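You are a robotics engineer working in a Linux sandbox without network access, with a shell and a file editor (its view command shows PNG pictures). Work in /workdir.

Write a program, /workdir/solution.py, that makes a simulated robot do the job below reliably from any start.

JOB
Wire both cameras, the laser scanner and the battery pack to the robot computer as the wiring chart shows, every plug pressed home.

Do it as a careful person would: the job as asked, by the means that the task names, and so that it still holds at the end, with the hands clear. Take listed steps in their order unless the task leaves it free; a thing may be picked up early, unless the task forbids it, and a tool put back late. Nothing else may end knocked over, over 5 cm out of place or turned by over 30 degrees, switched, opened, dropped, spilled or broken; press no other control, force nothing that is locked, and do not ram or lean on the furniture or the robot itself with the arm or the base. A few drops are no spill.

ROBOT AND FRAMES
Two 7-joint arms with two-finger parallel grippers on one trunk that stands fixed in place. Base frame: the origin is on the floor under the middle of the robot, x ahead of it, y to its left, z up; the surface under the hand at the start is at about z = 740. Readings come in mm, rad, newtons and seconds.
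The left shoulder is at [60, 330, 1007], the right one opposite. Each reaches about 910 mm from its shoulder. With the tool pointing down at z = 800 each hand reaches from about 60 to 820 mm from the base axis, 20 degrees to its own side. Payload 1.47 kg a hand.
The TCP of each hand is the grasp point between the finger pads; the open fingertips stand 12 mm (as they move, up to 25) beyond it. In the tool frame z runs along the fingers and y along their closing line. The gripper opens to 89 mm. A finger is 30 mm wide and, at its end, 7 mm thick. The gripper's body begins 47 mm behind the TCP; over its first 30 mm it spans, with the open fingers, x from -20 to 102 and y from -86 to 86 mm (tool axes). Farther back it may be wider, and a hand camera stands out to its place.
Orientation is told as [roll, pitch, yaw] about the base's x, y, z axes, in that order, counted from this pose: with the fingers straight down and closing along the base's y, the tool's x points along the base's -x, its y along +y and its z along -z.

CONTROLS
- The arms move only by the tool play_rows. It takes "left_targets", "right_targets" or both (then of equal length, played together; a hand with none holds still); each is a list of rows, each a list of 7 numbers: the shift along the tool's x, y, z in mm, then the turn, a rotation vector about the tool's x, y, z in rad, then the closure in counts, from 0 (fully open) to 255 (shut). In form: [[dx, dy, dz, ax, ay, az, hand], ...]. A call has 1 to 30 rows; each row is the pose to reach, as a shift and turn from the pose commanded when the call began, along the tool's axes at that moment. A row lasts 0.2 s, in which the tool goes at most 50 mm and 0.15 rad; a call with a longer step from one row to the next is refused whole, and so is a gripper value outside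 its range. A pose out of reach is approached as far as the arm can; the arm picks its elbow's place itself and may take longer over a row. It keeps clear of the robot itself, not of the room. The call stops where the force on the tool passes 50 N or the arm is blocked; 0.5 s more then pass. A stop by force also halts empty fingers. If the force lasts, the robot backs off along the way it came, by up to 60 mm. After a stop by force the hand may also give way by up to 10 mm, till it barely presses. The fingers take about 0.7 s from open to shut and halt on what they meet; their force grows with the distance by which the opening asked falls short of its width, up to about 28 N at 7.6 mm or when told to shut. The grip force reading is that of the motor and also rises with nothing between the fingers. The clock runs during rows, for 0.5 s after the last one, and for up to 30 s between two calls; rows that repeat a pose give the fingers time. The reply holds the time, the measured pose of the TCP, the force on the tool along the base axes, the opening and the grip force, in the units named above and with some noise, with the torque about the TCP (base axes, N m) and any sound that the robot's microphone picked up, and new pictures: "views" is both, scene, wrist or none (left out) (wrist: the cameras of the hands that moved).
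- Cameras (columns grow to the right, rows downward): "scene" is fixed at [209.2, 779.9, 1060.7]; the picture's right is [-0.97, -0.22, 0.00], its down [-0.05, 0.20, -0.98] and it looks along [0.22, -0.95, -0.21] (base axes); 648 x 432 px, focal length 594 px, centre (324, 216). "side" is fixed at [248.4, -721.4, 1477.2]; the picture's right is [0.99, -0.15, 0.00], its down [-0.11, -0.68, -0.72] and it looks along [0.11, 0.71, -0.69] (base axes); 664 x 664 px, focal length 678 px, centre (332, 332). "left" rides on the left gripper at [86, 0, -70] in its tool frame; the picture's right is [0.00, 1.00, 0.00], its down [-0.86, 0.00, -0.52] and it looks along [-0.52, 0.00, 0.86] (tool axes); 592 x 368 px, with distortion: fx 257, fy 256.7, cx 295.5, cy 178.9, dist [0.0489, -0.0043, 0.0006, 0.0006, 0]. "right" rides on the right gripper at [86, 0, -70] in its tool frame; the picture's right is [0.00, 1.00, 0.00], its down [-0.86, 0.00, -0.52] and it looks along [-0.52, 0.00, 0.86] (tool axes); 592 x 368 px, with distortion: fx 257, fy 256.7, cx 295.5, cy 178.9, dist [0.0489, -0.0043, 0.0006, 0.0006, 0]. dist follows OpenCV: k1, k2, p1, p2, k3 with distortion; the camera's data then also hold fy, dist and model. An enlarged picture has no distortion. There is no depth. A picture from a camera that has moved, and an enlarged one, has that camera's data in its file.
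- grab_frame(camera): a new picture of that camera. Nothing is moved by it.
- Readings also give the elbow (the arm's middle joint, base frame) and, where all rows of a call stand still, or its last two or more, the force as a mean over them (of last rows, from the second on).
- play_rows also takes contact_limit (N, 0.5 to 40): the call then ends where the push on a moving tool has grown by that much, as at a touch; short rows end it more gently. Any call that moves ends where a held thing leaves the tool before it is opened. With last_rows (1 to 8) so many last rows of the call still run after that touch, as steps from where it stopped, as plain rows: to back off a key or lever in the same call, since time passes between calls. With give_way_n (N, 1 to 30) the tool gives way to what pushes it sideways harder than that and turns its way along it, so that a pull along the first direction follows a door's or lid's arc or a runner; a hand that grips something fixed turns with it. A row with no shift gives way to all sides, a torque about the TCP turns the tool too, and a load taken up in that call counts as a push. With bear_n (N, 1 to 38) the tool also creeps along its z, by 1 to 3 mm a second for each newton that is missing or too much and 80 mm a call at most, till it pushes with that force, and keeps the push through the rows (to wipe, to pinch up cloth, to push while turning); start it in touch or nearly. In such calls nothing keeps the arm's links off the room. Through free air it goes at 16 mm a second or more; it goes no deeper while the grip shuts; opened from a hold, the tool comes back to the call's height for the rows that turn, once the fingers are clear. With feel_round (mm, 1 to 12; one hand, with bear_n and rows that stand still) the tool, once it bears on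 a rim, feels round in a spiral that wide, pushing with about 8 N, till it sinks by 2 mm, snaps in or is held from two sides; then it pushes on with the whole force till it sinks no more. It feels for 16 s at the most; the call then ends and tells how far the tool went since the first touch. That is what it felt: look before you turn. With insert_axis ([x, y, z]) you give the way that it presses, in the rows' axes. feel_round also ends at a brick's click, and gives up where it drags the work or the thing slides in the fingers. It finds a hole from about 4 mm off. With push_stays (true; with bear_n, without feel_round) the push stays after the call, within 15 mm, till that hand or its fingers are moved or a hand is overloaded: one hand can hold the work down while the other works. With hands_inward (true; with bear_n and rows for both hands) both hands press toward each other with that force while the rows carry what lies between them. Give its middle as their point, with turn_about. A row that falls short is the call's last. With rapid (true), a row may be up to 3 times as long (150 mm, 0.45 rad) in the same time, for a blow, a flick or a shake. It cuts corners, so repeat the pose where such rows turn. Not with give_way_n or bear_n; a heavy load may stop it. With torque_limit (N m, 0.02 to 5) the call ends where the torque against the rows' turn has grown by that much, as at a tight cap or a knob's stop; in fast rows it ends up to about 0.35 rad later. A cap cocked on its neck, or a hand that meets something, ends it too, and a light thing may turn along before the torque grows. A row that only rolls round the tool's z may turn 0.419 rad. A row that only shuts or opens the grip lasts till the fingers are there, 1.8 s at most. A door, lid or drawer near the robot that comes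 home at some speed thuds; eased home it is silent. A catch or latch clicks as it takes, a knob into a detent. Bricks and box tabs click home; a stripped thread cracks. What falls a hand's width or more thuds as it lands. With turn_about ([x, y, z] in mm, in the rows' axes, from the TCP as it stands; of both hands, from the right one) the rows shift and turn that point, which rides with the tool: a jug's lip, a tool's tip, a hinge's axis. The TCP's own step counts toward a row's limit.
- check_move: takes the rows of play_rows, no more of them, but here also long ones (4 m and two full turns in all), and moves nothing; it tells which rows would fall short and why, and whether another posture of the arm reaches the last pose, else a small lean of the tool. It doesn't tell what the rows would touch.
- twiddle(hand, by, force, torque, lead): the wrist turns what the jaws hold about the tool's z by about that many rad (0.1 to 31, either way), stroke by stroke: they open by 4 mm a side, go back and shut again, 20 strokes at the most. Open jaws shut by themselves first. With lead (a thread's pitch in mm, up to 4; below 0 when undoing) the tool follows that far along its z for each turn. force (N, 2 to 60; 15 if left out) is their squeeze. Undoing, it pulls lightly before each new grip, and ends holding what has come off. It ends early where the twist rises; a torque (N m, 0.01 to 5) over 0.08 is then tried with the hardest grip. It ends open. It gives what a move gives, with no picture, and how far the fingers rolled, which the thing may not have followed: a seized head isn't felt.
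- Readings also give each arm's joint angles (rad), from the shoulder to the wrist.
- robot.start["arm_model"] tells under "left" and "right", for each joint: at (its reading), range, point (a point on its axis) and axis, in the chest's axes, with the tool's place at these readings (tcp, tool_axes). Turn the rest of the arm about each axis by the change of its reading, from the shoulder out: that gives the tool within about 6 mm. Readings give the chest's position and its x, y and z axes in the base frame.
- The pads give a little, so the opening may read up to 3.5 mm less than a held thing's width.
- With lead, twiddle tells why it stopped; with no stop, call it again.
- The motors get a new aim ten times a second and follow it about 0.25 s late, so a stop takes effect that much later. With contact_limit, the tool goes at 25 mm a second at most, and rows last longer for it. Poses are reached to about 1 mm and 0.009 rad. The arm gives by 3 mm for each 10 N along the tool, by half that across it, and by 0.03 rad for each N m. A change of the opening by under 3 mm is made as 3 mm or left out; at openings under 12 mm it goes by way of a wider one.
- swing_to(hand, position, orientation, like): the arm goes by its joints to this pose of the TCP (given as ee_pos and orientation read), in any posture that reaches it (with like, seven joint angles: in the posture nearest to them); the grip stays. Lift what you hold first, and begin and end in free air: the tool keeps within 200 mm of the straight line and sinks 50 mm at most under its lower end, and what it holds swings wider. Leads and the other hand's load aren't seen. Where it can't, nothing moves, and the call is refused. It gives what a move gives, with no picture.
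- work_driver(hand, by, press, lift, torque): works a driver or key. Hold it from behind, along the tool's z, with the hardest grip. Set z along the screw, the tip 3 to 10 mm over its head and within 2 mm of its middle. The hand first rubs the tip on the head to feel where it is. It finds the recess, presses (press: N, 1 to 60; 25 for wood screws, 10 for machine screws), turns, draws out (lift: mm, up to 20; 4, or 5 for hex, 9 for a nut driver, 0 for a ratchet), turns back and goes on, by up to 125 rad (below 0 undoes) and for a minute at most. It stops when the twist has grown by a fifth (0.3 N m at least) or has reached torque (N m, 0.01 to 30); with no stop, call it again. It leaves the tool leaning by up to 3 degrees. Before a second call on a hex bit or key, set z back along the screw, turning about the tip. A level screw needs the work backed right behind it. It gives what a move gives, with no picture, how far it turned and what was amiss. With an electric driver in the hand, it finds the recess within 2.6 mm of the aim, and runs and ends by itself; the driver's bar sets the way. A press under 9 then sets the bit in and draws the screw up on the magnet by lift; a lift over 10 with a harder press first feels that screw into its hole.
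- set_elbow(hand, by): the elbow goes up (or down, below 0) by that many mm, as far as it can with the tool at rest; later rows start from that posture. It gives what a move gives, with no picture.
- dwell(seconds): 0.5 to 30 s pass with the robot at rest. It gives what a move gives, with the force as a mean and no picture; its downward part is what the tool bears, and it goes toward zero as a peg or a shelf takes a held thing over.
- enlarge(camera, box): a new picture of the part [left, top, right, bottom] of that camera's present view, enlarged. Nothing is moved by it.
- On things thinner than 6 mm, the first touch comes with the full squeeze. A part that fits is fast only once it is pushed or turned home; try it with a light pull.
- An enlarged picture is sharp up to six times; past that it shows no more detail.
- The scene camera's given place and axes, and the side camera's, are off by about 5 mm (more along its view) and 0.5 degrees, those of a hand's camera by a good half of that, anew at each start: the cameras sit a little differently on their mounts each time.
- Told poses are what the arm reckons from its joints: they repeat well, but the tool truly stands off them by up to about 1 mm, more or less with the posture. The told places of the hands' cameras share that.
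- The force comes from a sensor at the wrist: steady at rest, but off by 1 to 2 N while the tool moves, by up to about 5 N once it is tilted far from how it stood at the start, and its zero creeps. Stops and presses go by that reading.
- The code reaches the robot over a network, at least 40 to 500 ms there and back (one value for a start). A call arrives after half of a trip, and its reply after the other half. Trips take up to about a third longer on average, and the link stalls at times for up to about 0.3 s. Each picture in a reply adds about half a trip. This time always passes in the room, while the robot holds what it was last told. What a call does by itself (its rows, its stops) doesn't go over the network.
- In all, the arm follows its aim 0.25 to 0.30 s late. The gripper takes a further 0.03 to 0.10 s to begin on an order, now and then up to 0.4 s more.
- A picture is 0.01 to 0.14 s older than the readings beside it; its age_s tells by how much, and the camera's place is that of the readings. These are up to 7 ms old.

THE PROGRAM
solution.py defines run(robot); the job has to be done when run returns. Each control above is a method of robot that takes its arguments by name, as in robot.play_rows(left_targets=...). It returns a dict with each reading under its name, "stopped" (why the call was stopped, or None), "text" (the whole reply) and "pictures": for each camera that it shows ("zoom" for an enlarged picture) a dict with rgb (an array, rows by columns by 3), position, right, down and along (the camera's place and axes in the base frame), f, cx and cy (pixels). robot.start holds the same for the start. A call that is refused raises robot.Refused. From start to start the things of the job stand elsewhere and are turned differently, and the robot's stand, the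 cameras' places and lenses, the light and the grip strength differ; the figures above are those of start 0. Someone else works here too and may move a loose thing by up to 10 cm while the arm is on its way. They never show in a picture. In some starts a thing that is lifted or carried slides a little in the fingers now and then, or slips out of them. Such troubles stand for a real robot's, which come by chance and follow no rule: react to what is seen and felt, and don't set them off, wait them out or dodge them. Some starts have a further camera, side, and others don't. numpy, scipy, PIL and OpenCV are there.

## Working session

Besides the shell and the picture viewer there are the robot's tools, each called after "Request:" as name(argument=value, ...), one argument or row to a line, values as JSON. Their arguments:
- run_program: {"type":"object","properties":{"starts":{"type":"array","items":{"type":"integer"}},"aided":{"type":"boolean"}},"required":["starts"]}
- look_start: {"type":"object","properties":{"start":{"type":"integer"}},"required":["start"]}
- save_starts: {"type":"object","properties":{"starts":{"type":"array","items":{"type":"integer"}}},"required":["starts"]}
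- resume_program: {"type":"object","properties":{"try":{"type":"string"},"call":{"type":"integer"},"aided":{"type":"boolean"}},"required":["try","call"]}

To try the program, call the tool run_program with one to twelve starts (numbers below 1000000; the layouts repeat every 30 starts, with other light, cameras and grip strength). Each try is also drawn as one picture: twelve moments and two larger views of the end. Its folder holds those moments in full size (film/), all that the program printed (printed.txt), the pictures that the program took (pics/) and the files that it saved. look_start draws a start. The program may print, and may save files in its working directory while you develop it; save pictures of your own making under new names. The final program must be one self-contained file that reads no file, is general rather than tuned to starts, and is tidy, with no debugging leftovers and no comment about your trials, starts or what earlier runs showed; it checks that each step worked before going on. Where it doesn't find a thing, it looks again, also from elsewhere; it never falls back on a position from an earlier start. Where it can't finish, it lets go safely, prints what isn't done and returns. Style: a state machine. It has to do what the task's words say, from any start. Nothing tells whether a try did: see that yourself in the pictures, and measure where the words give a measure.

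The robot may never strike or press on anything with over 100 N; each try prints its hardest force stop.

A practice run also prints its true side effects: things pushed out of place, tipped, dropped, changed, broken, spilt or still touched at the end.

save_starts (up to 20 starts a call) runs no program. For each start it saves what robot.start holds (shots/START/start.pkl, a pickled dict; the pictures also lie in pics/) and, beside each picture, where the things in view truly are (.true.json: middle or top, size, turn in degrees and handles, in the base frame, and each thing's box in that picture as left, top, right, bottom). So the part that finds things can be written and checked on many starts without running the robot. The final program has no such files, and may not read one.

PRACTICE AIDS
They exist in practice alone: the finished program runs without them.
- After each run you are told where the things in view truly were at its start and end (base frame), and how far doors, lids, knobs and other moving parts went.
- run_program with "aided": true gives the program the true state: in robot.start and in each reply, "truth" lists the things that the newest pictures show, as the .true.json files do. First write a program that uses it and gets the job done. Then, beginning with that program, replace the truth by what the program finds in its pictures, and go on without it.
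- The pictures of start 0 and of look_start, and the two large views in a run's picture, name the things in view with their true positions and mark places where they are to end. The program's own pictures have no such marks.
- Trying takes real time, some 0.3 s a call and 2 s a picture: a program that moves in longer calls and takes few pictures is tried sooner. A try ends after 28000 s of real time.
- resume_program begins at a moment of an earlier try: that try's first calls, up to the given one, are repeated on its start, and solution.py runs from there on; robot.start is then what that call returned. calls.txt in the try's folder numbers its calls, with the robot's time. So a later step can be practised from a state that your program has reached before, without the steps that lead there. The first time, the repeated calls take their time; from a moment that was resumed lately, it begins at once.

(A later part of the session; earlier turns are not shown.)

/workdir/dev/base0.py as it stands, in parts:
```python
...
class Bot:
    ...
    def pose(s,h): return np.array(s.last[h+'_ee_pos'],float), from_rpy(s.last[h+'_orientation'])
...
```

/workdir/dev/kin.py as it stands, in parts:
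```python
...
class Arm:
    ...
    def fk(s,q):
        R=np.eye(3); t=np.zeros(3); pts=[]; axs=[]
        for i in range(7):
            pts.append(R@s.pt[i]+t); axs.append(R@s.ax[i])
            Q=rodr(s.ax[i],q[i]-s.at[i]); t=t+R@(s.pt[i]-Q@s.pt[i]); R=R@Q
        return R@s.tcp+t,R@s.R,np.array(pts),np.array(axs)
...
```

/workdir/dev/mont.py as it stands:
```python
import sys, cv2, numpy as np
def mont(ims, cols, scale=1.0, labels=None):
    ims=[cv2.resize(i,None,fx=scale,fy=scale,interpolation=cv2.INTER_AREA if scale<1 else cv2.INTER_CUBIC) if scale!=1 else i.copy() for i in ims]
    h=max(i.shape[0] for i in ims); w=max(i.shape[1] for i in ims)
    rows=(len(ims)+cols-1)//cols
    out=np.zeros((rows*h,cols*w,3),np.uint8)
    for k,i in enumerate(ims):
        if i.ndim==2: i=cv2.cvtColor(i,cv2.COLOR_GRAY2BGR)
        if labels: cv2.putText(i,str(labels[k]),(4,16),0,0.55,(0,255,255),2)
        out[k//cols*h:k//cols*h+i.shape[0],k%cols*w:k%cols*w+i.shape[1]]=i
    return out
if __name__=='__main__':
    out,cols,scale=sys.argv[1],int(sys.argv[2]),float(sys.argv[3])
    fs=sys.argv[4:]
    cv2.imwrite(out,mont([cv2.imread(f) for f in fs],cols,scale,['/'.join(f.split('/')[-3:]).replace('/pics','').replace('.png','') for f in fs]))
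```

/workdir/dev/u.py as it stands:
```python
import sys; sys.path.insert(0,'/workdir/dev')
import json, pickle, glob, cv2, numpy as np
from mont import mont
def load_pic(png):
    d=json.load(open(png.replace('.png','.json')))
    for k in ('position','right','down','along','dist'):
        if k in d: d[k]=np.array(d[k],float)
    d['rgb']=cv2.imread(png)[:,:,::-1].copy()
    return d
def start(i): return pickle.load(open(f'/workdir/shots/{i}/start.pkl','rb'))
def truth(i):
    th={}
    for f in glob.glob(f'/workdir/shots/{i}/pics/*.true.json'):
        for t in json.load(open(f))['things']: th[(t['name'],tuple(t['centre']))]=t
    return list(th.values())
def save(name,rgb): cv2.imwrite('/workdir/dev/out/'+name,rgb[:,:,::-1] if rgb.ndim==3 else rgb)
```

View /workdir/dev/out/m1.png

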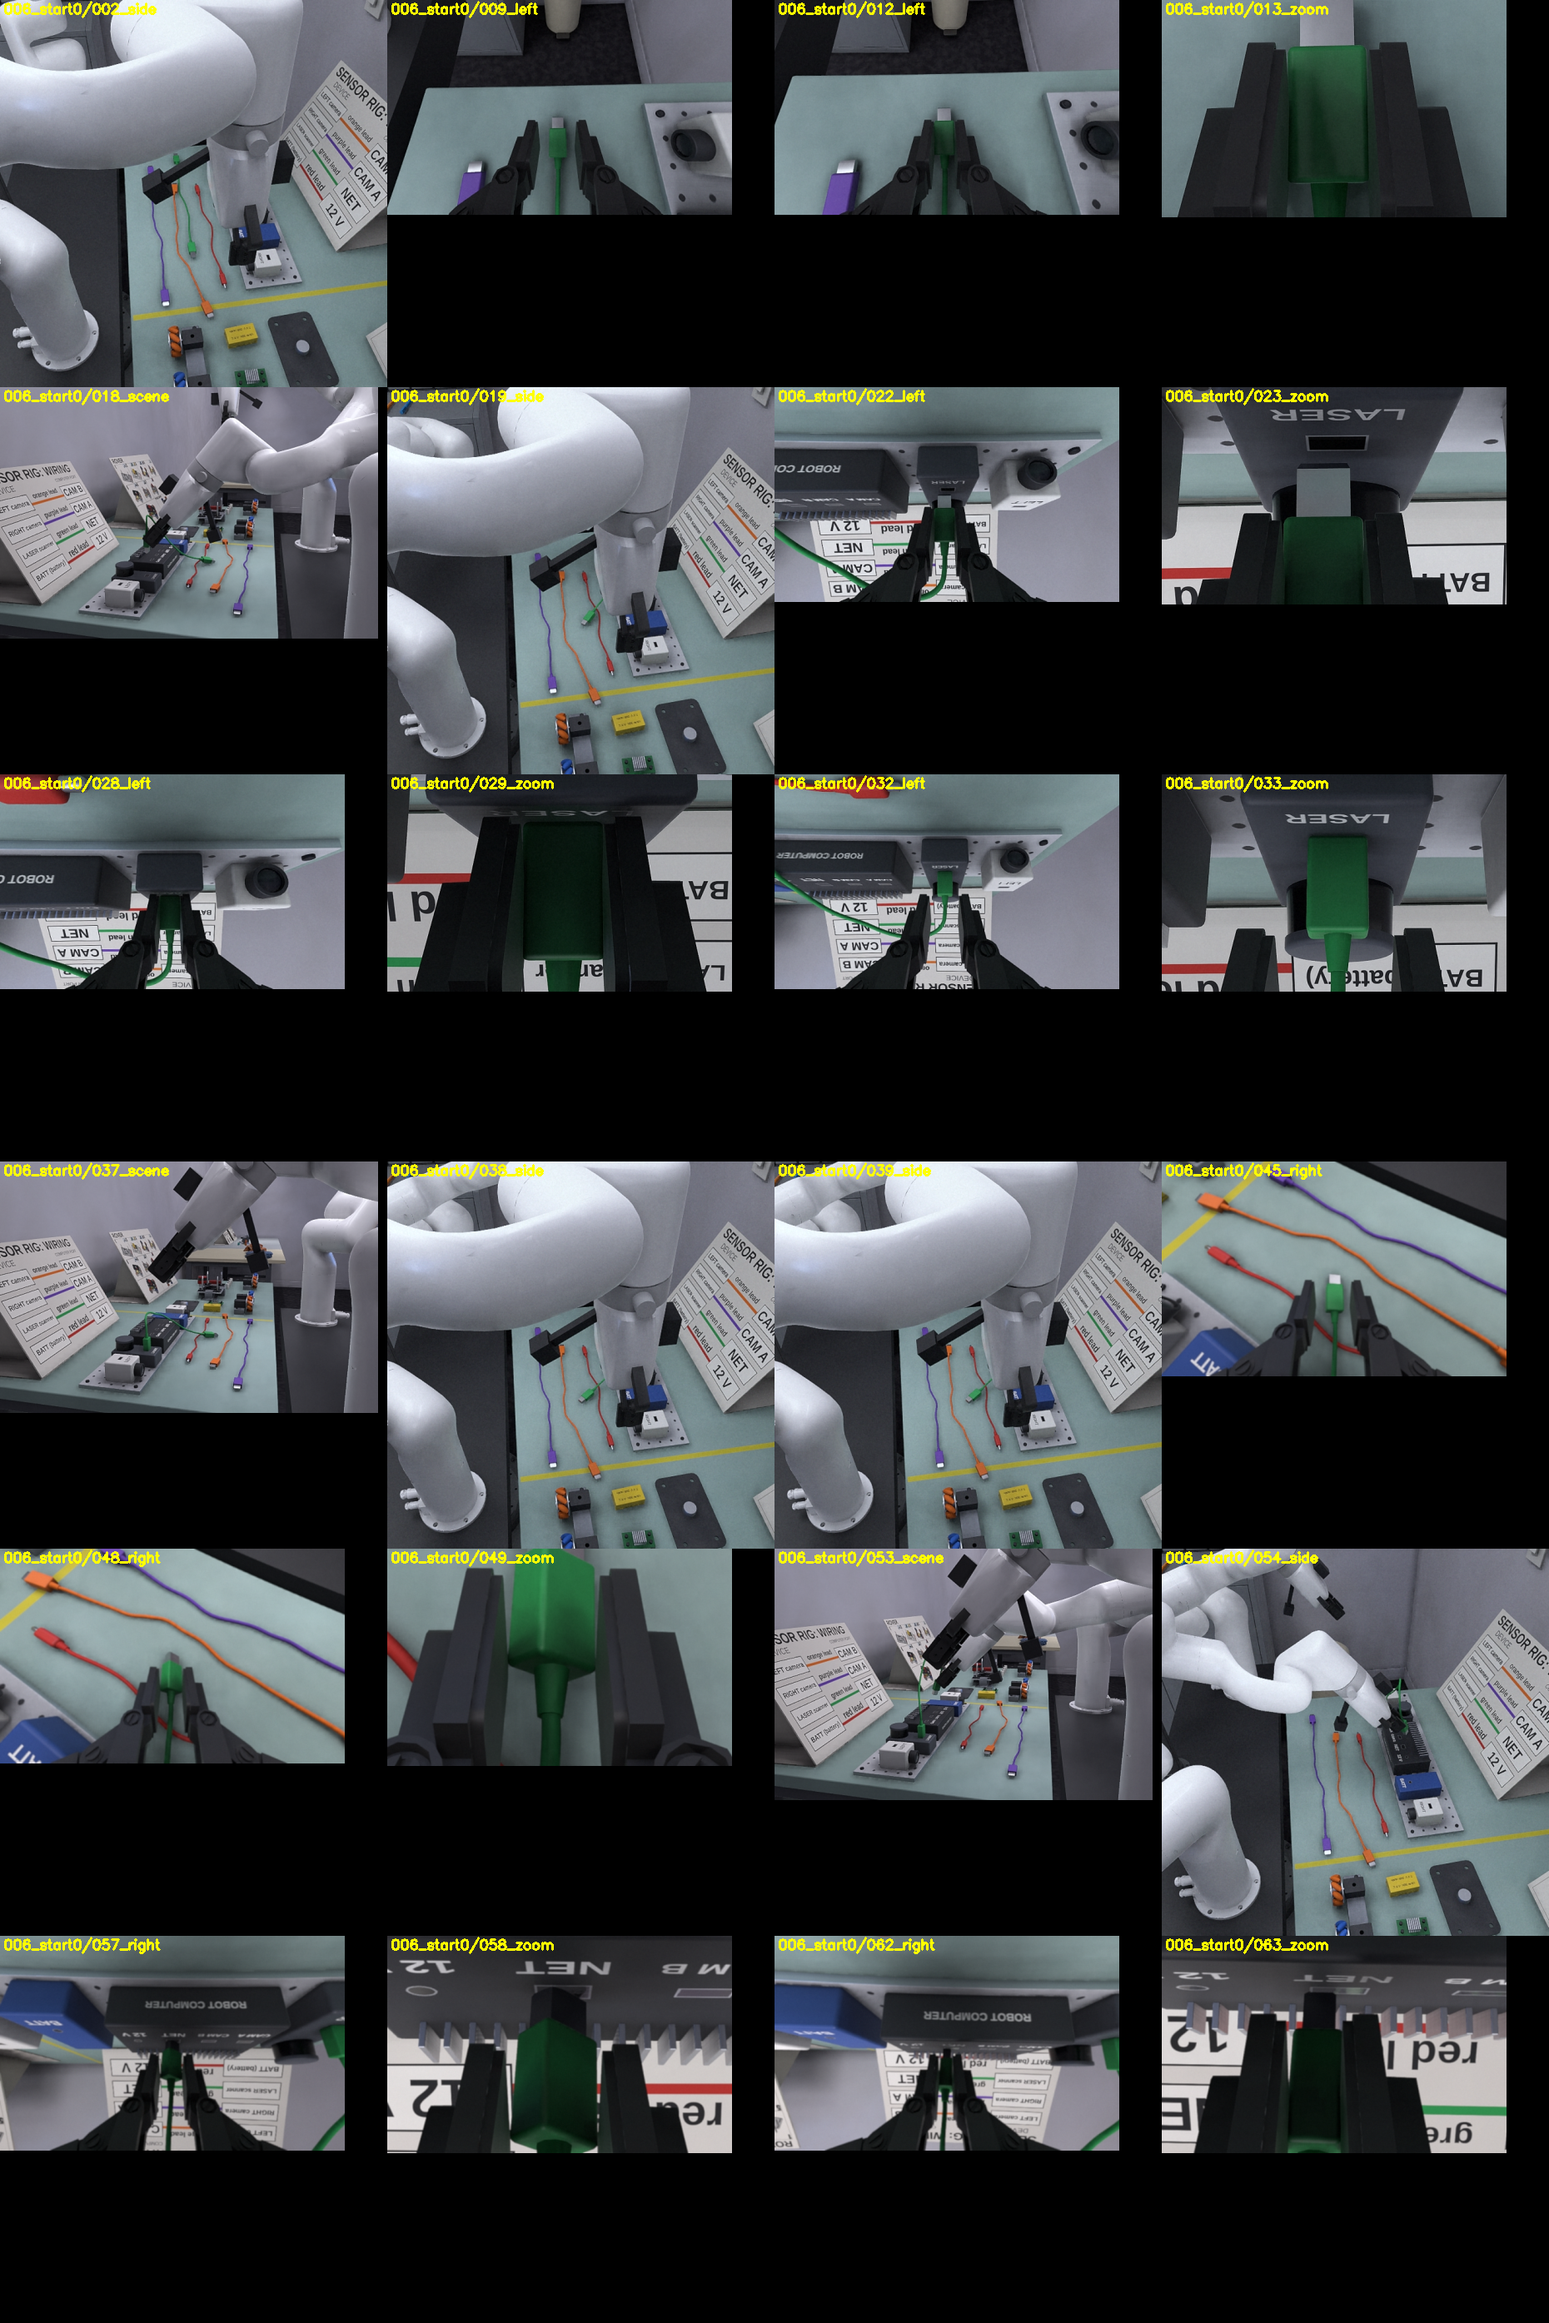

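```bash
cd /workdir; rm -f runs/006_start0/calls.txt.bak; cat > solution.py <<'E'
def run(robot):
    print("nothing done")
E
cd dev; cat > t4.py <<'E'
from u import *
from kin import *
np.set_printoptions(precision=2,suppress=True,linewidth=200)
d=start(0); arms={h:Arm(d,h) for h in ('left','right')}
for h,q in (('right',[2.36,1.248,-1.269,2.468,1.78,0.318,2.894]),('left',[2.367, 1.326, -1.276, 2.559, 1.977, 0.45, 2.744]),('left',[0.39,0.3,0.4,2.75,0.92,-0.8,2.92]),('left',[0,0,0,0,0,0,0]),('right',[0,0,0,0,0,0,0])):
    p,R,pts,ax=arms[h].fk(np.array(q,float)); print(h,q,p,R[:,2],R[:,0]); print(np.c_[pts,ax])
E
python3 t4.py; cd ..; python3 dev/mont.py dev/out/m1.png 3 0.95 runs/006_start0/pics/{037_scene,053_scene,071_scene,054_side,072_side,088_side}.png
```

```text
right [2.36, 1.248, -1.269, 2.468, 1.78, 0.318, 2.894] [439.51 -51.54 824.34] [ 0.73  0.01 -0.68] [-0.68 -0.03 -0.73]
[[  60.03 -329.98 1006.9     0.      0.      1.  ]
 [  60.03 -329.98 1006.9    -0.7    -0.71    0.  ]
 [-137.26 -134.35 1099.86   -0.67    0.67    0.32]
 [-105.49  -95.22 1085.12   -0.42    0.     -0.91]
 [ 208.17  -37.64  938.17    0.9    -0.06   -0.42]
 [ 208.17  -37.64  938.17    0.14    0.98    0.17]
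 [ 329.84  -53.14  926.37    0.73    0.01   -0.68]]
left [2.367, 1.326, -1.276, 2.559, 1.977, 0.45, 2.744] [438.28 100.55 806.62] [ 0.7  -0.   -0.71] [-0.71  0.   -0.7 ]
[[  59.77  330.02 1006.9     0.      0.     -1.  ]
 [  59.77  330.02 1006.9     0.7    -0.71    0.  ]
 [-143.32  131.05 1077.89    0.69    0.68   -0.24]
 [-110.81   92.58 1063.04    0.37   -0.05    0.93]
 [ 214.62   72.29  932.71   -0.92   -0.16    0.36]
 [ 214.62   72.29  932.71   -0.27    0.92   -0.27]
 [ 332.88  101.15  913.07   -0.7     0.      0.71]]
left [0.39, 0.3, 0.4, 2.75, 0.92, -0.8, 2.92] [458.67 168.07 822.01] [ 0.71 -0.   -0.7 ] [-0.7  -0.   -0.71]
[[  59.77  330.02 1006.9     0.      0.     -1.  ]
 [  59.77  330.02 1006.9     0.38    0.93    0.  ]
 [ 139.92  297.15 1286.84   -0.27    0.11   -0.96]
 [ 174.86  260.65 1272.55    0.69    0.71   -0.12]
 [ 231.17  152.36  943.29   -0.      0.16    0.99]
 [ 231.17  152.36  943.29   -0.15    0.98   -0.16]
 [ 352.35  168.74  927.53   -0.71    0.      0.7 ]]
left [0, 0, 0, 0, 0, 0, 0] [ -41.25  330.06 1889.3 ] [-0.  0.  1.] [-1. -0. -0.]
[[  59.77  330.02 1006.9     0.      0.     -1.  ]
 [  59.77  330.02 1006.9    -0.      1.      0.  ]
 [  59.8   330.05 1299.94   -0.     -0.     -1.  ]
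 [ 112.31  330.03 1299.93   -0.      1.     -0.  ]
 [  34.84  330.03 1642.43   -0.     -0.     -1.  ]
 [  34.84  330.03 1642.43   -0.      1.     -0.  ]
 [ -41.17  330.02 1739.5     0.     -0.     -1.  ]]
right [0, 0, 0, 0, 0, 0, 0] [ -41.01 -330.07 1889.17] [-0. -0.  1.] [-1. -0. -0.]
[[  60.03 -329.98 1006.9     0.      0.      1.  ]
 [  60.03 -329.98 1006.9    -0.      1.      0.  ]
 [  60.01 -329.97 1299.88   -0.     -0.      1.  ]
 [ 112.53 -330.01 1299.94   -0.      1.      0.  ]
 [  35.08 -330.   1642.42   -0.     -0.      1.  ]
 [  35.08 -330.   1642.42   -0.      1.      0.  ]
 [ -40.97 -330.1  1739.37   -0.     -0.      1.  ]]
```

View /workdir/dev/out/m1.png

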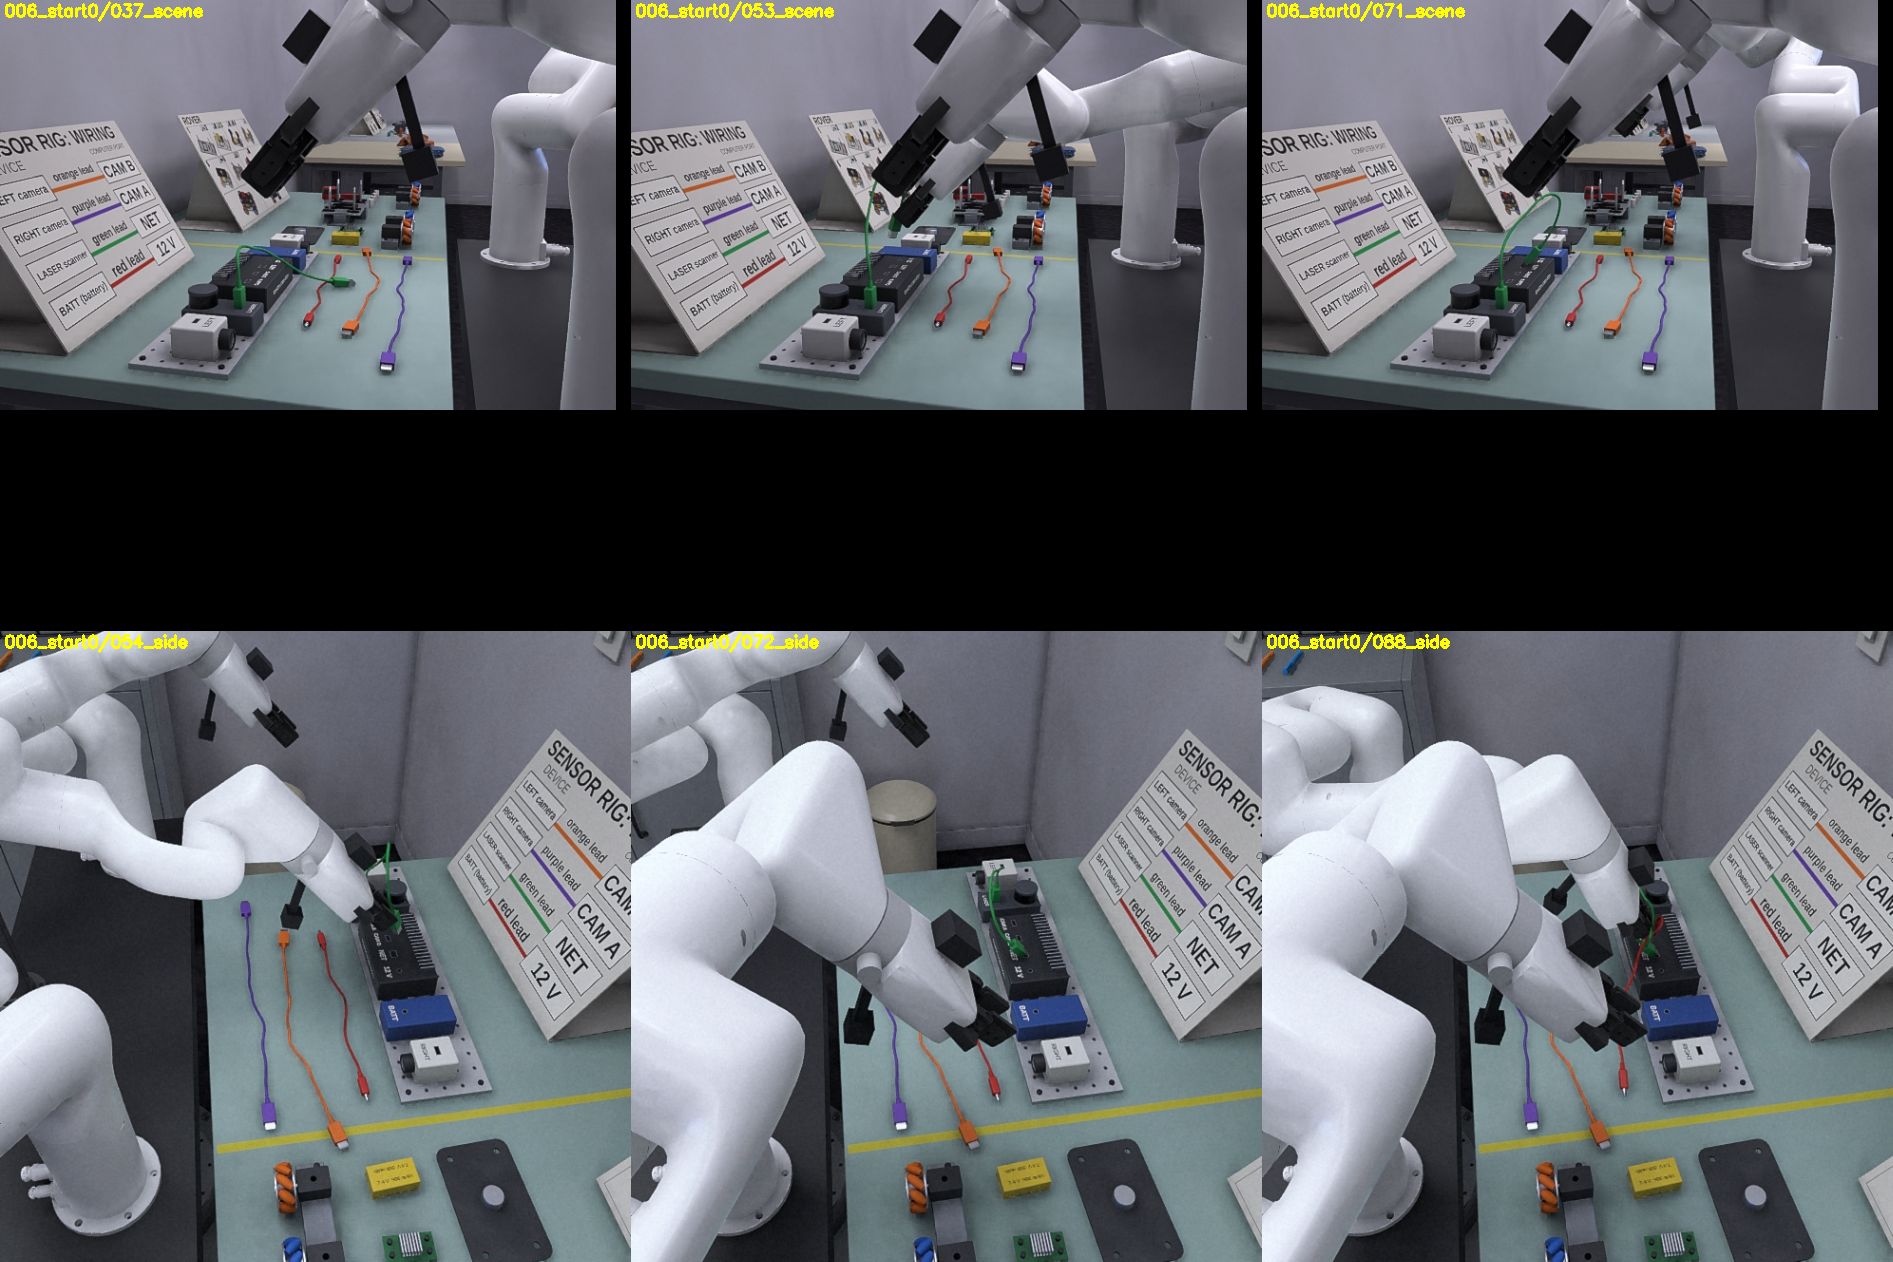

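```bash
mkdir -p /workdir/src; cd /workdir/src; cat > a_head.py <<'E'
"""Wire the sensor rig: two cameras, the laser scanner and the battery pack to the computer.

The plugs lie on the bench and the sockets face up.  Each plug is therefore taken
with a leaning hand, turned nose down, lined up with its socket in the hand
camera's picture and pressed home.  Lengths are in mm, angles in rad.
"""
import cv2
import numpy as np
from scipy.optimize import least_squares
from scipy.spatial.transform import Rotation

cv2.setNumThreads(1)

E
cat > b_geom.py <<'E'
# ---------------------------------------------------------------- geometry

EX, EY, EZ = np.eye(3)
HANDS = ("left", "right")
SIDE = {"left": 1.0, "right": -1.0}
TOOL_DOWN = np.diag([-1.0, 1.0, -1.0])


def unit(v):
    v = np.asarray(v, float)
    return v / np.linalg.norm(v, axis=-1, keepdims=True)


def turn(vector):
    return Rotation.from_rotvec(vector).as_matrix()


def turn_vector(matrix):
    return Rotation.from_matrix(matrix).as_rotvec()


def angle_between(a, b):
    """Angle between two orientations."""
    trace = np.einsum("...ij,...ij->...", a, b)
    return np.arccos(np.clip((trace - 1) / 2, -1, 1))


class Pose:
    """A place p and an orientation R, whose columns are the axes."""

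    def __init__(self, p, R):
        self.p, self.R = np.array(p, float), np.array(R, float)

    def __mul__(self, other):
        return Pose(self.p + self.R @ other.p, self.R @ other.R)

    def inverse(self):
        return Pose(-self.R.T @ self.p, self.R.T)

    def apply(self, points):
        return np.asarray(points, float) @ self.R.T + self.p

    def shifted(self, by):
        return Pose(self.p + by, self.R)

    def nudged(self, step):
        """Shifted by step[:3] and turned by step[3:6], both in its own axes."""
        return self * Pose(step[:3], turn(step[3:6]))

    def toward(self, other, share):
        swing = turn_vector(self.R.T @ other.R)
        return Pose(self.p + share * (other.p - self.p), self.R @ turn(share * swing))


class View:
    """A picture together with its camera (x right, y down, z along the view)."""

    def __init__(self, picture, mount_error=None):
        self.rgb = np.ascontiguousarray(picture["rgb"][:, :, :3])
        u, _, vt = np.linalg.svd(np.stack([picture[k] for k in ("right", "down", "along")], 1))
        self.camera = Pose(picture["position"], u @ vt)
        if mount_error is not None:
            self.camera = self.camera * mount_error
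        self.f = np.array([picture["f"], picture.get("fy", picture["f"])], float)
        self.centre = np.array([picture["cx"], picture["cy"]], float) - 0.5
        self.dist = np.array(picture.get("dist", np.zeros(5)), float)
        self.size = np.array(self.rgb.shape[1::-1])
        self.colours = {}

    def project(self, points):
        local = (np.asarray(points, float) - self.camera.p) @ self.camera.R
        flat = local[..., :2] / np.maximum(local[..., 2:], 1e-3)
        if self.dist.any():
            r2 = np.minimum((flat ** 2).sum(-1, keepdims=True), 4.0)
            flat = flat * (1 + self.dist[0] * r2 + self.dist[1] * r2 ** 2)
        return self.centre + self.f * flat

    def rays(self, pixels):
        bent = (np.asarray(pixels, float) - self.centre) / self.f
        flat = bent
        for _ in range(5 if self.dist.any() else 0):
            r2 = (flat ** 2).sum(-1, keepdims=True)
            flat = bent / (1 + self.dist[0] * r2 + self.dist[1] * r2 ** 2)
        return unit(np.concatenate([flat, np.ones_like(flat[..., :1])], -1)) @ self.camera.R.T

    def on_level(self, pixels, z):
        rays = self.rays(pixels)
        return self.camera.p + rays * (z - self.camera.p[2]) / np.minimum(rays[..., 2:], -1e-3)

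    def scale(self, point):
        """Pixels to the mm at that point."""
        return self.f[0] / ((point - self.camera.p) @ self.camera.R[:, 2])

    def shows(self, pixels, margin=0):
        return ((pixels >= margin) & (pixels <= self.size - 1 - margin)).all(-1)


def sample(image, pixels):
    """Values of an image at fractional pixels; zero outside of it."""
    pixels = np.clip(np.asarray(pixels, np.float32), -9, 9000)
    flat = pixels.reshape(-1, 2)
    count = len(flat)
    grid = np.zeros((-(-count // 1024) * 1024, 2), np.float32)
    grid[:count] = flat
    values = cv2.remap(image, grid.reshape(-1, 1024, 2), None, cv2.INTER_LINEAR)
    return values.reshape(-1, *image.shape[2:])[:count].reshape(pixels.shape[:-1] + image.shape[2:])


def level_grid(xs, ys, z):
    x, y = np.meshgrid(xs, ys, indexing="ij")
    return np.stack([x, y, np.full(x.shape, float(z))], -1)


E
cat > c_arm.py <<'E'
# ---------------------------------------------------------------- arms

def cross_matrix(a):
    return np.array([[0, -a[2], a[1]], [a[2], 0, -a[0]], [-a[1], a[0], 0]])


class Arm:
    """Kinematics of one arm, for many postures (rows of q) at once."""

    def __init__(self, start, hand):
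        model = start["arm_model"][hand]
        chest = Pose(start["chest position"], np.array(start["chest axes"]).T)
        self.side = SIDE[hand]
        self.zero = np.array(model["at"])
        self.low, self.high = np.array(model["range"]).T
        self.points = chest.apply(model["point"])
        self.axes = unit(np.array(model["axis"]) @ chest.R.T)
        self.tool = chest * Pose(model["tcp"], np.array(model["tool_axes"]).T)
        self.cross = [cross_matrix(a) for a in self.axes]
        rng = np.random.default_rng(0)
        self.seeds = rng.uniform([-0.4, 0.1, -0.9, 1.4, -2.0, -1.1, -2.9],
                                 [1.6, 0.9, 0.9, 2.6, 2.0, 1.7, 2.9], (40, 7))

    def forward(self, q):
        """Tool places, tool orientations, joint points and joint axes."""
        R, shift = np.tile(np.eye(3), (len(q), 1, 1)), np.zeros((len(q), 3))
        points, axes = [], []
        for i, K in enumerate(self.cross):
            points.append(R @ self.points[i] + shift)
            axes.append(R @ self.axes[i])
            angle = (q[:, i] - self.zero[i])[:, None, None]
            R = R @ (np.eye(3) + np.sin(angle) * K + (1 - np.cos(angle)) * (K @ K))
            shift = points[-1] - R @ self.points[i]
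        return R @ self.tool.p + shift, R @ self.tool.R, np.stack(points, 1), np.stack(axes, 1)

    @staticmethod
    def jacobian(p, points, axes):
        return np.concatenate([np.cross(axes, p[:, None] - points) / 300, axes], 2).transpose(0, 2, 1)

    def solve(self, p, R, seeds, rounds=24):
        """Postures near the seeds that reach the poses, and which of them do."""
        q = np.array(seeds, float)
        for k in range(rounds + 1):
            at, now, points, axes = self.forward(q)
            error = np.concatenate([(p - at) / 300, turn_vector(R @ now.transpose(0, 2, 1))], 1)
            if k == rounds:
                return q, np.linalg.norm(error, axis=1) < 0.004
            J = self.jacobian(at, points, axes)
            spare = np.clip(self.low + 0.3 - q, 0, None) - np.clip(q - self.high + 0.3, 0, None)
            spare *= 0.7 * (k < rounds - 4)
            rest = error - np.einsum("nij,nj->ni", J, spare)
            gain = np.linalg.solve(J @ J.transpose(0, 2, 1) + 1e-3 * np.eye(6), rest[..., None])
            step = spare + (J.transpose(0, 2, 1) @ gain)[..., 0]
            step *= np.minimum(1, 0.5 / (np.abs(step).max(1, keepdims=True) + 1e-9))
            q = np.clip(q + step, self.low, self.high)

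    def balls(self, q):
        """Balls that cover the arm: centres (posture, ball, 3) and radii."""
        p, R, points, _ = self.forward(q)
        shoulder, elbow, wrist, flange = (points[:, i] for i in (1, 3, 5, 6))
        head = flange - 90 * R[:, :, 2]
        chain = [(shoulder + s * (elbow - shoulder), 75) for s in (0, 0.33, 0.66, 1)]
        chain += [(elbow + s * (wrist - elbow), 70) for s in (0.25, 0.5, 0.75, 1)]
        chain += [(head, 55), (flange, 50), (p - 85 * R[:, :, 2], 60), (p - 15 * R[:, :, 2], 45),
                  (p + R @ HAND_CAMERA.p, 28)]
        return np.stack([c for c, _ in chain], 1), np.array([r for _, r in chain], float)

    def strain(self, q, others=None):
        """How awkward each posture is; from about 10 on it is not to be used."""
        p, _, points, axes = self.forward(q)
        centres, radii = self.balls(q)

        def short(value, wanted, span):
            return (np.clip(wanted - value, 0, None) / span) ** 2

        margin = np.minimum(q - self.low, self.high - q)
        cost = short(margin, 0.3, 0.085).sum(1)
        elbow = points[:, 3]
        cost += short(elbow[:, 2], 1210, 45) + short(self.side * elbow[:, 1], 170, 65)
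        cost += short(-q[:, 3], -2.65, 0.09) + short(q[:, 3], 1.0, 0.22) + short(q[:, 5], -0.9, 0.15)
        dexterity = np.linalg.svd(self.jacobian(p, points, axes), compute_uv=False)[:, -1]
        cost += short(dexterity, 0.25, 0.07)
        column = np.linalg.norm(centres[:, 6:, :2] - self.points[0, :2], axis=2) - radii[6:] - 60
        column = np.hypot(np.maximum(column, 0), np.clip(centres[:, 6:, 2] - self.points[0, 2] - 70, 0, None))
        cost += short(column.min(1), 40, 10)
        forearm = np.linalg.norm(centres[:, 5:8] - centres[:, -1:], axis=2).min(1) - 95
        cost += short(forearm, 30, 10)
        if others is not None:
            apart = np.linalg.norm(centres[:, :, None] - others[0], axis=3) - radii[:, None] - others[1]
            cost += short(apart.min((1, 2)), 60, 17)
        return cost

    def postures(self, poses, others=None, near=None):
        """For each pose: the postures that reach it and their strains."""
        seeds = self.seeds if near is None else np.vstack([near, self.seeds])
        n = len(seeds)
        p = np.repeat([pose.p for pose in poses], n, 0)
        R = np.repeat([pose.R for pose in poses], n, 0)
        q, reached = self.solve(p, R, np.tile(seeds, (len(poses), 1)))
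        cost = np.where(reached, self.strain(q, others), 1e6)
        return list(zip(q.reshape(-1, n, 7), cost.reshape(-1, n)))


E
cat > ../dev/build.sh <<'E'
#!/bin/bash
# usage: build.sh out extra...
cd /workdir; out=$1; shift; cat src/[a-y]_*.py "$@" > $out
E
chmod +x ../dev/build.sh
cat > d_hand.py <<'E'
# ---------------------------------------------------------------- the hand

HAND_CAMERA = Pose([86, 0, -70], np.array([[0, 1, 0], [-0.856, 0, -0.517], [-0.517, 0, 0.856]]).T)
HAND_CAMERA.R = Rotation.from_matrix(HAND_CAMERA.R).as_matrix()


def closure(gap):
    """The gripper's count for an opening."""
    return int(np.clip(round((89.0 - gap) / 0.349), 0, 255))


def looking(place, target, down):
    """The tool's pose that puts its camera at a place, aimed at a target."""
    along = unit(np.asarray(target, float) - place)
    right = unit(np.cross(down, along))
    return Pose(place, np.stack([right, np.cross(along, right), along], 1)) * HAND_CAMERA.inverse()


E
cd ../dev; ./build.sh dev/lib.py; cat > t5.py <<'E'
from u import *
from lib import *
import time
np.set_printoptions(precision=2,suppress=True,linewidth=200)
d=start(0); arms={h:Arm(d,h) for h in ('left','right')}
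def tool(dv,u,al,s=1):
    dv=np.array(dv,float);u=np.array(u,float)
    z=np.cos(al)*dv-np.sin(al)*u; x=s*(np.sin(al)*dv+np.cos(al)*u)
    return np.stack([x,np.cross(z,x),z],1)
def best(a,poses,names):
    for nm,(q,c) in zip(names,a.postures(poses)):
        out=[]
        for sel in (q[:,6]>0,q[:,6]<0):
            cc=np.where(sel,c,1e6); i=cc.argmin(); out.append('%5.1f %s'%(cc[i],q[i]) if cc[i]<1e5 else '-')
        print(nm,*out,sep=' | ')
t=time.time()
for h in HANDS:
    rigs=[np.array([x,y,0.]) for x in (475,625) for y in (-80,120)]
    best(arms[h],[looking(r+[-230,SIDE[h]*340,1130],r+[-60,SIDE[h]*30,745],EX) for r in rigs],[(h,'watch',*r[:2]) for r in rigs])
for al in (35,50):
  R=tool([0,0,-1],[-1,0,0],np.radians(al))
  P=[(x,y) for x in (475,625) for y in (-140,-60,20,100,180,320)]
  best(arms['left'],[Pose([x-20,y,830],R) for x,y in P],[(al,p) for p in P])
print(time.time()-t)
E
python3 t5.py
```

```text
('left', 'watch', np.float64(475.0), np.float64(-80.0)) |   0.0 [ 2.2   0.73 -2.56  2.34  0.85  1.98  2.6 ] |   0.0 [ 1.03 -0.95 -0.78  2.45  0.09  1.36 -2.76]
('left', 'watch', np.float64(475.0), np.float64(120.0)) |   0.0 [ 0.36 -0.48 -0.84  2.14  0.19  1.8   2.74] |   4.2 [ 1.06 -1.26 -1.04  2.13 -0.28  1.84 -2.81]
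('left', 'watch', np.float64(625.0), np.float64(-80.0)) |   0.9 [ 1.85  0.15 -1.99  1.92  0.75  1.67  2.82] |   0.1 [ 1.64 -0.79 -1.29  1.98 -0.05  1.35 -2.78]
('left', 'watch', np.float64(625.0), np.float64(120.0)) |   0.0 [-0.61  0.14  0.15  1.67  0.47  1.85  2.61] |   3.1 [ 1.57 -1.12 -1.3   1.68 -0.37  1.79 -2.84]
('right', 'watch', np.float64(475.0), np.float64(-80.0)) |   0.0 [-0.67 -0.37  0.08  2.19  0.45  1.89  2.48] |   2.8 [ 1.03 -1.2  -1.    2.22 -0.21  1.74 -2.81]
('right', 'watch', np.float64(475.0), np.float64(120.0)) |   0.0 [ 2.29  0.76 -2.54  2.35  0.93  1.94  2.71] |   0.0 [ 1.12 -0.92 -0.76  2.47  0.11  1.27 -2.69]
('right', 'watch', np.float64(625.0), np.float64(-80.0)) |   0.0 [-0.58  0.08  0.18  1.75  0.51  1.8   2.66] |   1.8 [ 1.57 -1.09 -1.28  1.77 -0.33  1.7  -2.8 ]
('right', 'watch', np.float64(625.0), np.float64(120.0)) |   2.1 [ 1.83  0.21 -1.91  1.93  0.82  1.65  2.85] |   0.3 [ 1.68 -0.69 -1.3   2.    0.04  1.28 -2.8 ]
(35, (475, -140)) |   4.6 [ 1.08  0.94  0.1   1.17  2.32 -0.93  1.61] |   0.0 [ 0.33  0.66  0.79  1.86 -1.38  0.94 -1.23]
(35, (475, -60)) |   0.1 [ 0.76  0.71  0.45  1.71  1.92 -0.88  1.95] |   0.0 [ 0.19  0.44  0.74  2.13 -1.37  0.74 -1.2 ]
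(35, (475, 20)) |   0.3 [ 0.64  0.5   0.45  2.07  1.81 -0.74  2.1 ] |   0.0 [ 0.1   0.23  0.64  2.35 -1.4   0.52 -1.2 ]
(35, (475, 100)) |   0.1 [ 0.01  0.49  0.98  2.38  1.52 -0.84  2.26] |   0.0 [-0.88  0.46  1.48  2.52 -1.69  0.71 -1.21]
(35, (475, 180)) |   0.7 [-0.42  0.39  1.21  2.61  1.36 -0.74  2.31] |   1.5 [-1.37  0.33  1.69  2.64 -1.79  0.46 -1.26]
(35, (475, 320)) |   7.8 [-1.39  0.37  1.69  2.85  1.03 -0.57  2.23] |   2.6 [ 1.21 -0.34 -1.42  2.68 -2.09  0.19 -1.4 ]
(35, (625, -140)) | - |   0.5 [ 0.77  0.77  0.03  1.47 -0.84  0.6  -1.72]
(35, (625, -60)) |   8.7 [ 0.72  1.07  0.26  0.92  2.26 -0.9   1.27] |   0.0 [ 0.63  0.61  0.05  1.75 -0.99  0.47 -1.65]
(35, (625, 20)) |   1.1 [ 0.63  0.79  0.19  1.42  2.21 -0.67  1.4 ] |   0.0 [ 0.1   0.55  0.5   1.93 -1.35  0.53 -1.52]
(35, (625, 100)) |   0.1 [ 1.02  0.72 -0.73  1.63 -2.76 -0.4   0.24] |   0.0 [-0.28  0.51  0.73  2.07 -1.53  0.49 -1.51]
(35, (625, 180)) |   0.1 [ 0.82  0.56 -0.62  1.81 -2.76 -0.29  0.03] |   0.7 [ 0.92  0.41 -0.61  2.35  0.03 -0.12 -2.76]
(35, (625, 320)) |   2.1 [ 1.01  0.49 -0.88  2.23  1.71  0.2   1.8 ] |   2.4 [ 0.09  0.4  -0.15  1.94 -2.76 -0.2  -0.38]
(50, (475, -140)) |   4.6 [ 1.12  0.93  0.19  1.42  1.81 -0.99  2.13] |   0.0 [ 0.41  0.67  0.78  1.92 -1.68  1.09 -0.95]
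(50, (475, -60)) |   0.6 [ 0.95  0.72  0.3   1.9   1.57 -0.96  2.42] |   0.0 [ 0.28  0.46  0.73  2.19 -1.71  0.93 -0.86]
(50, (475, 20)) |   0.0 [ 0.9   0.54  0.24  2.27  1.39 -0.88  2.67] |   0.0 [ 0.19  0.25  0.65  2.4  -1.81  0.74 -0.77]
(50, (475, 100)) |   0.7 [ 0.47  0.46  0.53  2.56  1.13 -0.98  2.81] |   0.0 [ 0.14  0.07  0.51  2.56 -2.01  0.57 -0.64]
(50, (475, 180)) |   0.9 [ 2.13  0.83 -1.37  2.56  2.78  0.17  1.46] |   0.1 [-0.16 -0.05  0.59  2.67 -2.33  0.43 -0.45]
(50, (475, 320)) |  17.8 [-1.15  0.9   1.33  2.95  0.57 -1.24  2.23] |   2.7 [ 1.16 -0.39 -1.3   2.77 -2.77  0.43 -0.71]
(50, (625, -140)) | - |   0.4 [ 0.69  0.77  0.18  1.54 -1.46  0.69 -1.21]
(50, (625, -60)) |   3.8 [ 0.67  0.97  0.41  1.4   1.54 -0.9   2.  ] |   0.0 [ 0.59  0.61  0.15  1.8  -1.62  0.58 -1.08]
(50, (625, 20)) |   0.7 [ 0.48  0.79  0.45  1.81  1.32 -0.85  2.25] |   0.0 [ 0.15  0.54  0.49  1.99 -1.88  0.63 -1.  ]
(50, (625, 100)) |   0.2 [ 0.29  0.65  0.47  2.11  1.08 -0.81  2.46] |   0.0 [ 0.09  0.42  0.37  2.12 -2.06  0.48 -0.86]
(50, (625, 180)) |   0.0 [-0.09  0.62  0.68  2.3   0.86 -0.85  2.49] |   0.0 [ 1.11  0.6  -0.77  2.45  0.08 -0.53 -2.63]
(50, (625, 320)) |   0.0 [-0.41  0.48  0.53  2.52  0.31 -0.72  2.76] |   0.0 [ 0.66  0.55 -0.75  2.51 -0.36 -0.73 -2.59]
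0.23888039588928223
```

```bash
cd /workdir/dev; cat > guard.py <<'E'


# ---------------------------------------------------------------- DEV GUARD
import time as _time, pickle as _pickle
class OutOfBudget(BaseException):
    pass
class Guard:
    def __init__(s, robot, calls=400, secs=900):
        s._r=robot; s._n=0; s._calls=calls; s._secs=secs; s._t=_time.time(); s.start=robot.start; s.Refused=robot.Refused; s.spent={}
    def __getattr__(s,name):
        f=getattr(s._r,name)
        def call(**kw):
            s._n+=1
            if s._n>s._calls or _time.time()-s._t>s._secs: raise OutOfBudget()
            t=_time.time()
            try: return f(**kw)
            finally:
                e=s.spent.setdefault(name,[0,0]); e[0]+=1; e[1]=round(e[1]+_time.time()-t,1)
        return call
def run(robot):
    g=Guard(robot,*BUDGET)
    print('real start',_time.strftime('%H:%M:%S'))
    try: main(g)
    except OutOfBudget: print('OUT OF BUDGET')
    print('real end',_time.strftime('%H:%M:%S'),round(_time.time()-g._t),'cpu',round(_time.process_time()),g.spent)
E
cat > e4.py <<'E'
BUDGET=(150,600)
def tool(dv,u,al,s=1):
    dv=np.array(dv,float);u=np.array(u,float)
    z=np.cos(al)*dv-np.sin(al)*u; x=s*(np.sin(al)*dv+np.cos(al)*u)
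    return np.stack([x,np.cross(z,x),z],1)
def main(robot):
    np.set_printoptions(precision=2,suppress=True,linewidth=200)
    arms={h:Arm(robot.start,h) for h in HANDS}; last=dict(robot.start); shots={}
    bat=[t for t in robot.start['truth'] if t['name']=='battery'][0]['centre']
    rig=np.array([bat[0]+80,bat[1]+350,0.])
    def upd(r):
        last.update(r)
        if r.get('stopped'): print('STOP',r['stopped'])
        return r
    def pose(h): return Pose(last[h+'_ee_pos'],Rotation.from_euler('xyz',last[h+'_orientation']).as_matrix()@TOOL_DOWN)
    def swing(h,P):
        q0=np.array(last[h+'_joint angles']); q,c=arms[h].postures([P],near=q0)[0]
        i=(c+np.abs(q-q0).max(1)*1.5+np.abs(q-q0).sum(1)*.3).argmin(); t0=last['clock']
        try: upd(robot.swing_to(hand=h,position=P.p.tolist(),orientation=Rotation.from_matrix(P.R@TOOL_DOWN).as_euler('xyz').tolist(),like=q[i].tolist()))
        except robot.Refused as e: print('REFUSED',e)
        print(h,'want',q[i],'c',round(c[i],1),'got',last[h+'_joint angles'],'dq',np.abs(q[i]-q0).max().round(2),'dt',round(last['clock']-t0,1),'err',pose(h).p-P.p)
    def move(h,P,g,v=40):
        d=pose(h).inverse()*P; a=turn_vector(d.R); n=int(min(30,max(1,np.ceil(np.linalg.norm(d.p)/v),np.ceil(np.linalg.norm(a)/.14)))); t0=last['clock']
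        upd(robot.play_rows(**{h+'_targets':[[*(d.p*k/n).tolist(),*(a*k/n).tolist(),g] for k in range(1,n+1)]}))
        print(' move',h,last[h+'_joint angles'],'dt',round(last['clock']-t0,1),'err',pose(h).p-P.p)
    def zoom(h,P,mag,name,cam=None):
        c=pose(h)*HAND_CAMERA; l=c.inverse().apply(P); x=l[:2]/l[2]; r2=x@x; uv=np.array([295.5,178.9])+257*x*(1+.0489*r2-.0043*r2*r2)
        half=np.array([592,368])/mag/2; uv=np.clip(uv,half,np.array([592,368])-half)
        r=upd(robot.enlarge(camera=h,box=[int(round(v)) for v in (*(uv-half),*(uv+half))])); shots[name]=dict(r['pictures']['zoom'],hand=h,tool=pose(h).__dict__,gap=last[h+'_finger_gap'],truth=r.get('truth'))
    def grab(h,name):
        r=upd(robot.grab_frame(camera=h)); shots[name]=dict(r['pictures'][h],hand=h,tool=pose(h).__dict__,gap=last[h+'_finger_gap'],truth=r.get('truth'))
    g=closure(30)
    upd(robot.play_rows(left_targets=[[0,0,0,0,0,0,g]],right_targets=[[0,0,0,0,0,0,g]]))
    for h in HANDS:
        swing(h,looking(rig+[-230,SIDE[h]*340,1130],rig+[-60,SIDE[h]*30,745],EX))
    plugs=[t for t in robot.start['truth'] if 'plug' in t['name']]
    for h in HANDS:
        grab(h,'watch_'+h); zoom(h,rig+[-100,SIDE[h]*150,745],2,'near_'+h); zoom(h,rig+[-100,-SIDE[h]*150,745],3,'far_'+h)
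        zoom(h,pose(h).apply([10,0,20]),5,'fing_'+h)
    for k,t in enumerate(plugs[::3]):
        for h in HANDS: zoom(h,t['centre'],6,'plug%d_%s'%(k,h))
    for h in HANDS:
        s=SIDE[h]; R=tool([0,0,-1],[-1,0,0],np.radians(35))
        t=[t for t in plugs if t['name']=='green plug']; t=min(t,key=lambda t:s*t['centre'][1]); y=np.radians(t['yaw'])
        d=-s*np.array([-np.sin(y),np.cos(y),0]); Rp=tool(d,EZ,np.radians(40))
        swing(h,Pose(np.array(t['centre'])+[0,0,65]-d*20,Rp)); grab(h,'pre_'+h); zoom(h,np.array(t['centre']),3.5,'prez_'+h)
        move(h,pose(h).shifted([0,0,70]),g)
        swing(h,Pose(rig+[-20,-s*18,870],R)); zoom(h,rig+[0,-s*18,800],3,'hov_'+h)
        o='right' if h=='left' else 'left'
        zoom(o,pose(h).apply([10,0,-60]),2.5,'other_'+h)
        move(h,pose(h).shifted([0,0,-30]),g); zoom(h,rig+[0,-s*18,800],3,'low_'+h)
        for k,y in enumerate((127,205) if h=='left' else (-128,-205)):
            move(h,Pose(rig+[-20,y,880],R),g); zoom(h,rig+[0,y,795],2.5,'dev%d_%s'%(k,h))
        move(h,pose(h).shifted([-60,0,80]),g)
        swing(h,looking(rig+[-40,s*130,1010],rig+[0,s*130,785],EX)); zoom(h,rig+[0,s*170,785],2,'top_'+h)
        swing(h,looking(rig+[-230,SIDE[h]*340,1130],rig+[-60,SIDE[h]*30,745],EX))
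    _pickle.dump(dict(shots=shots,rig=rig),open('shots.pkl','wb'))
E
./build.sh solution.py dev/e4.py dev/guard.py; cd ..; python3 -c "import ast;ast.parse(open('solution.py').read())"
```

```text
(no output)
```

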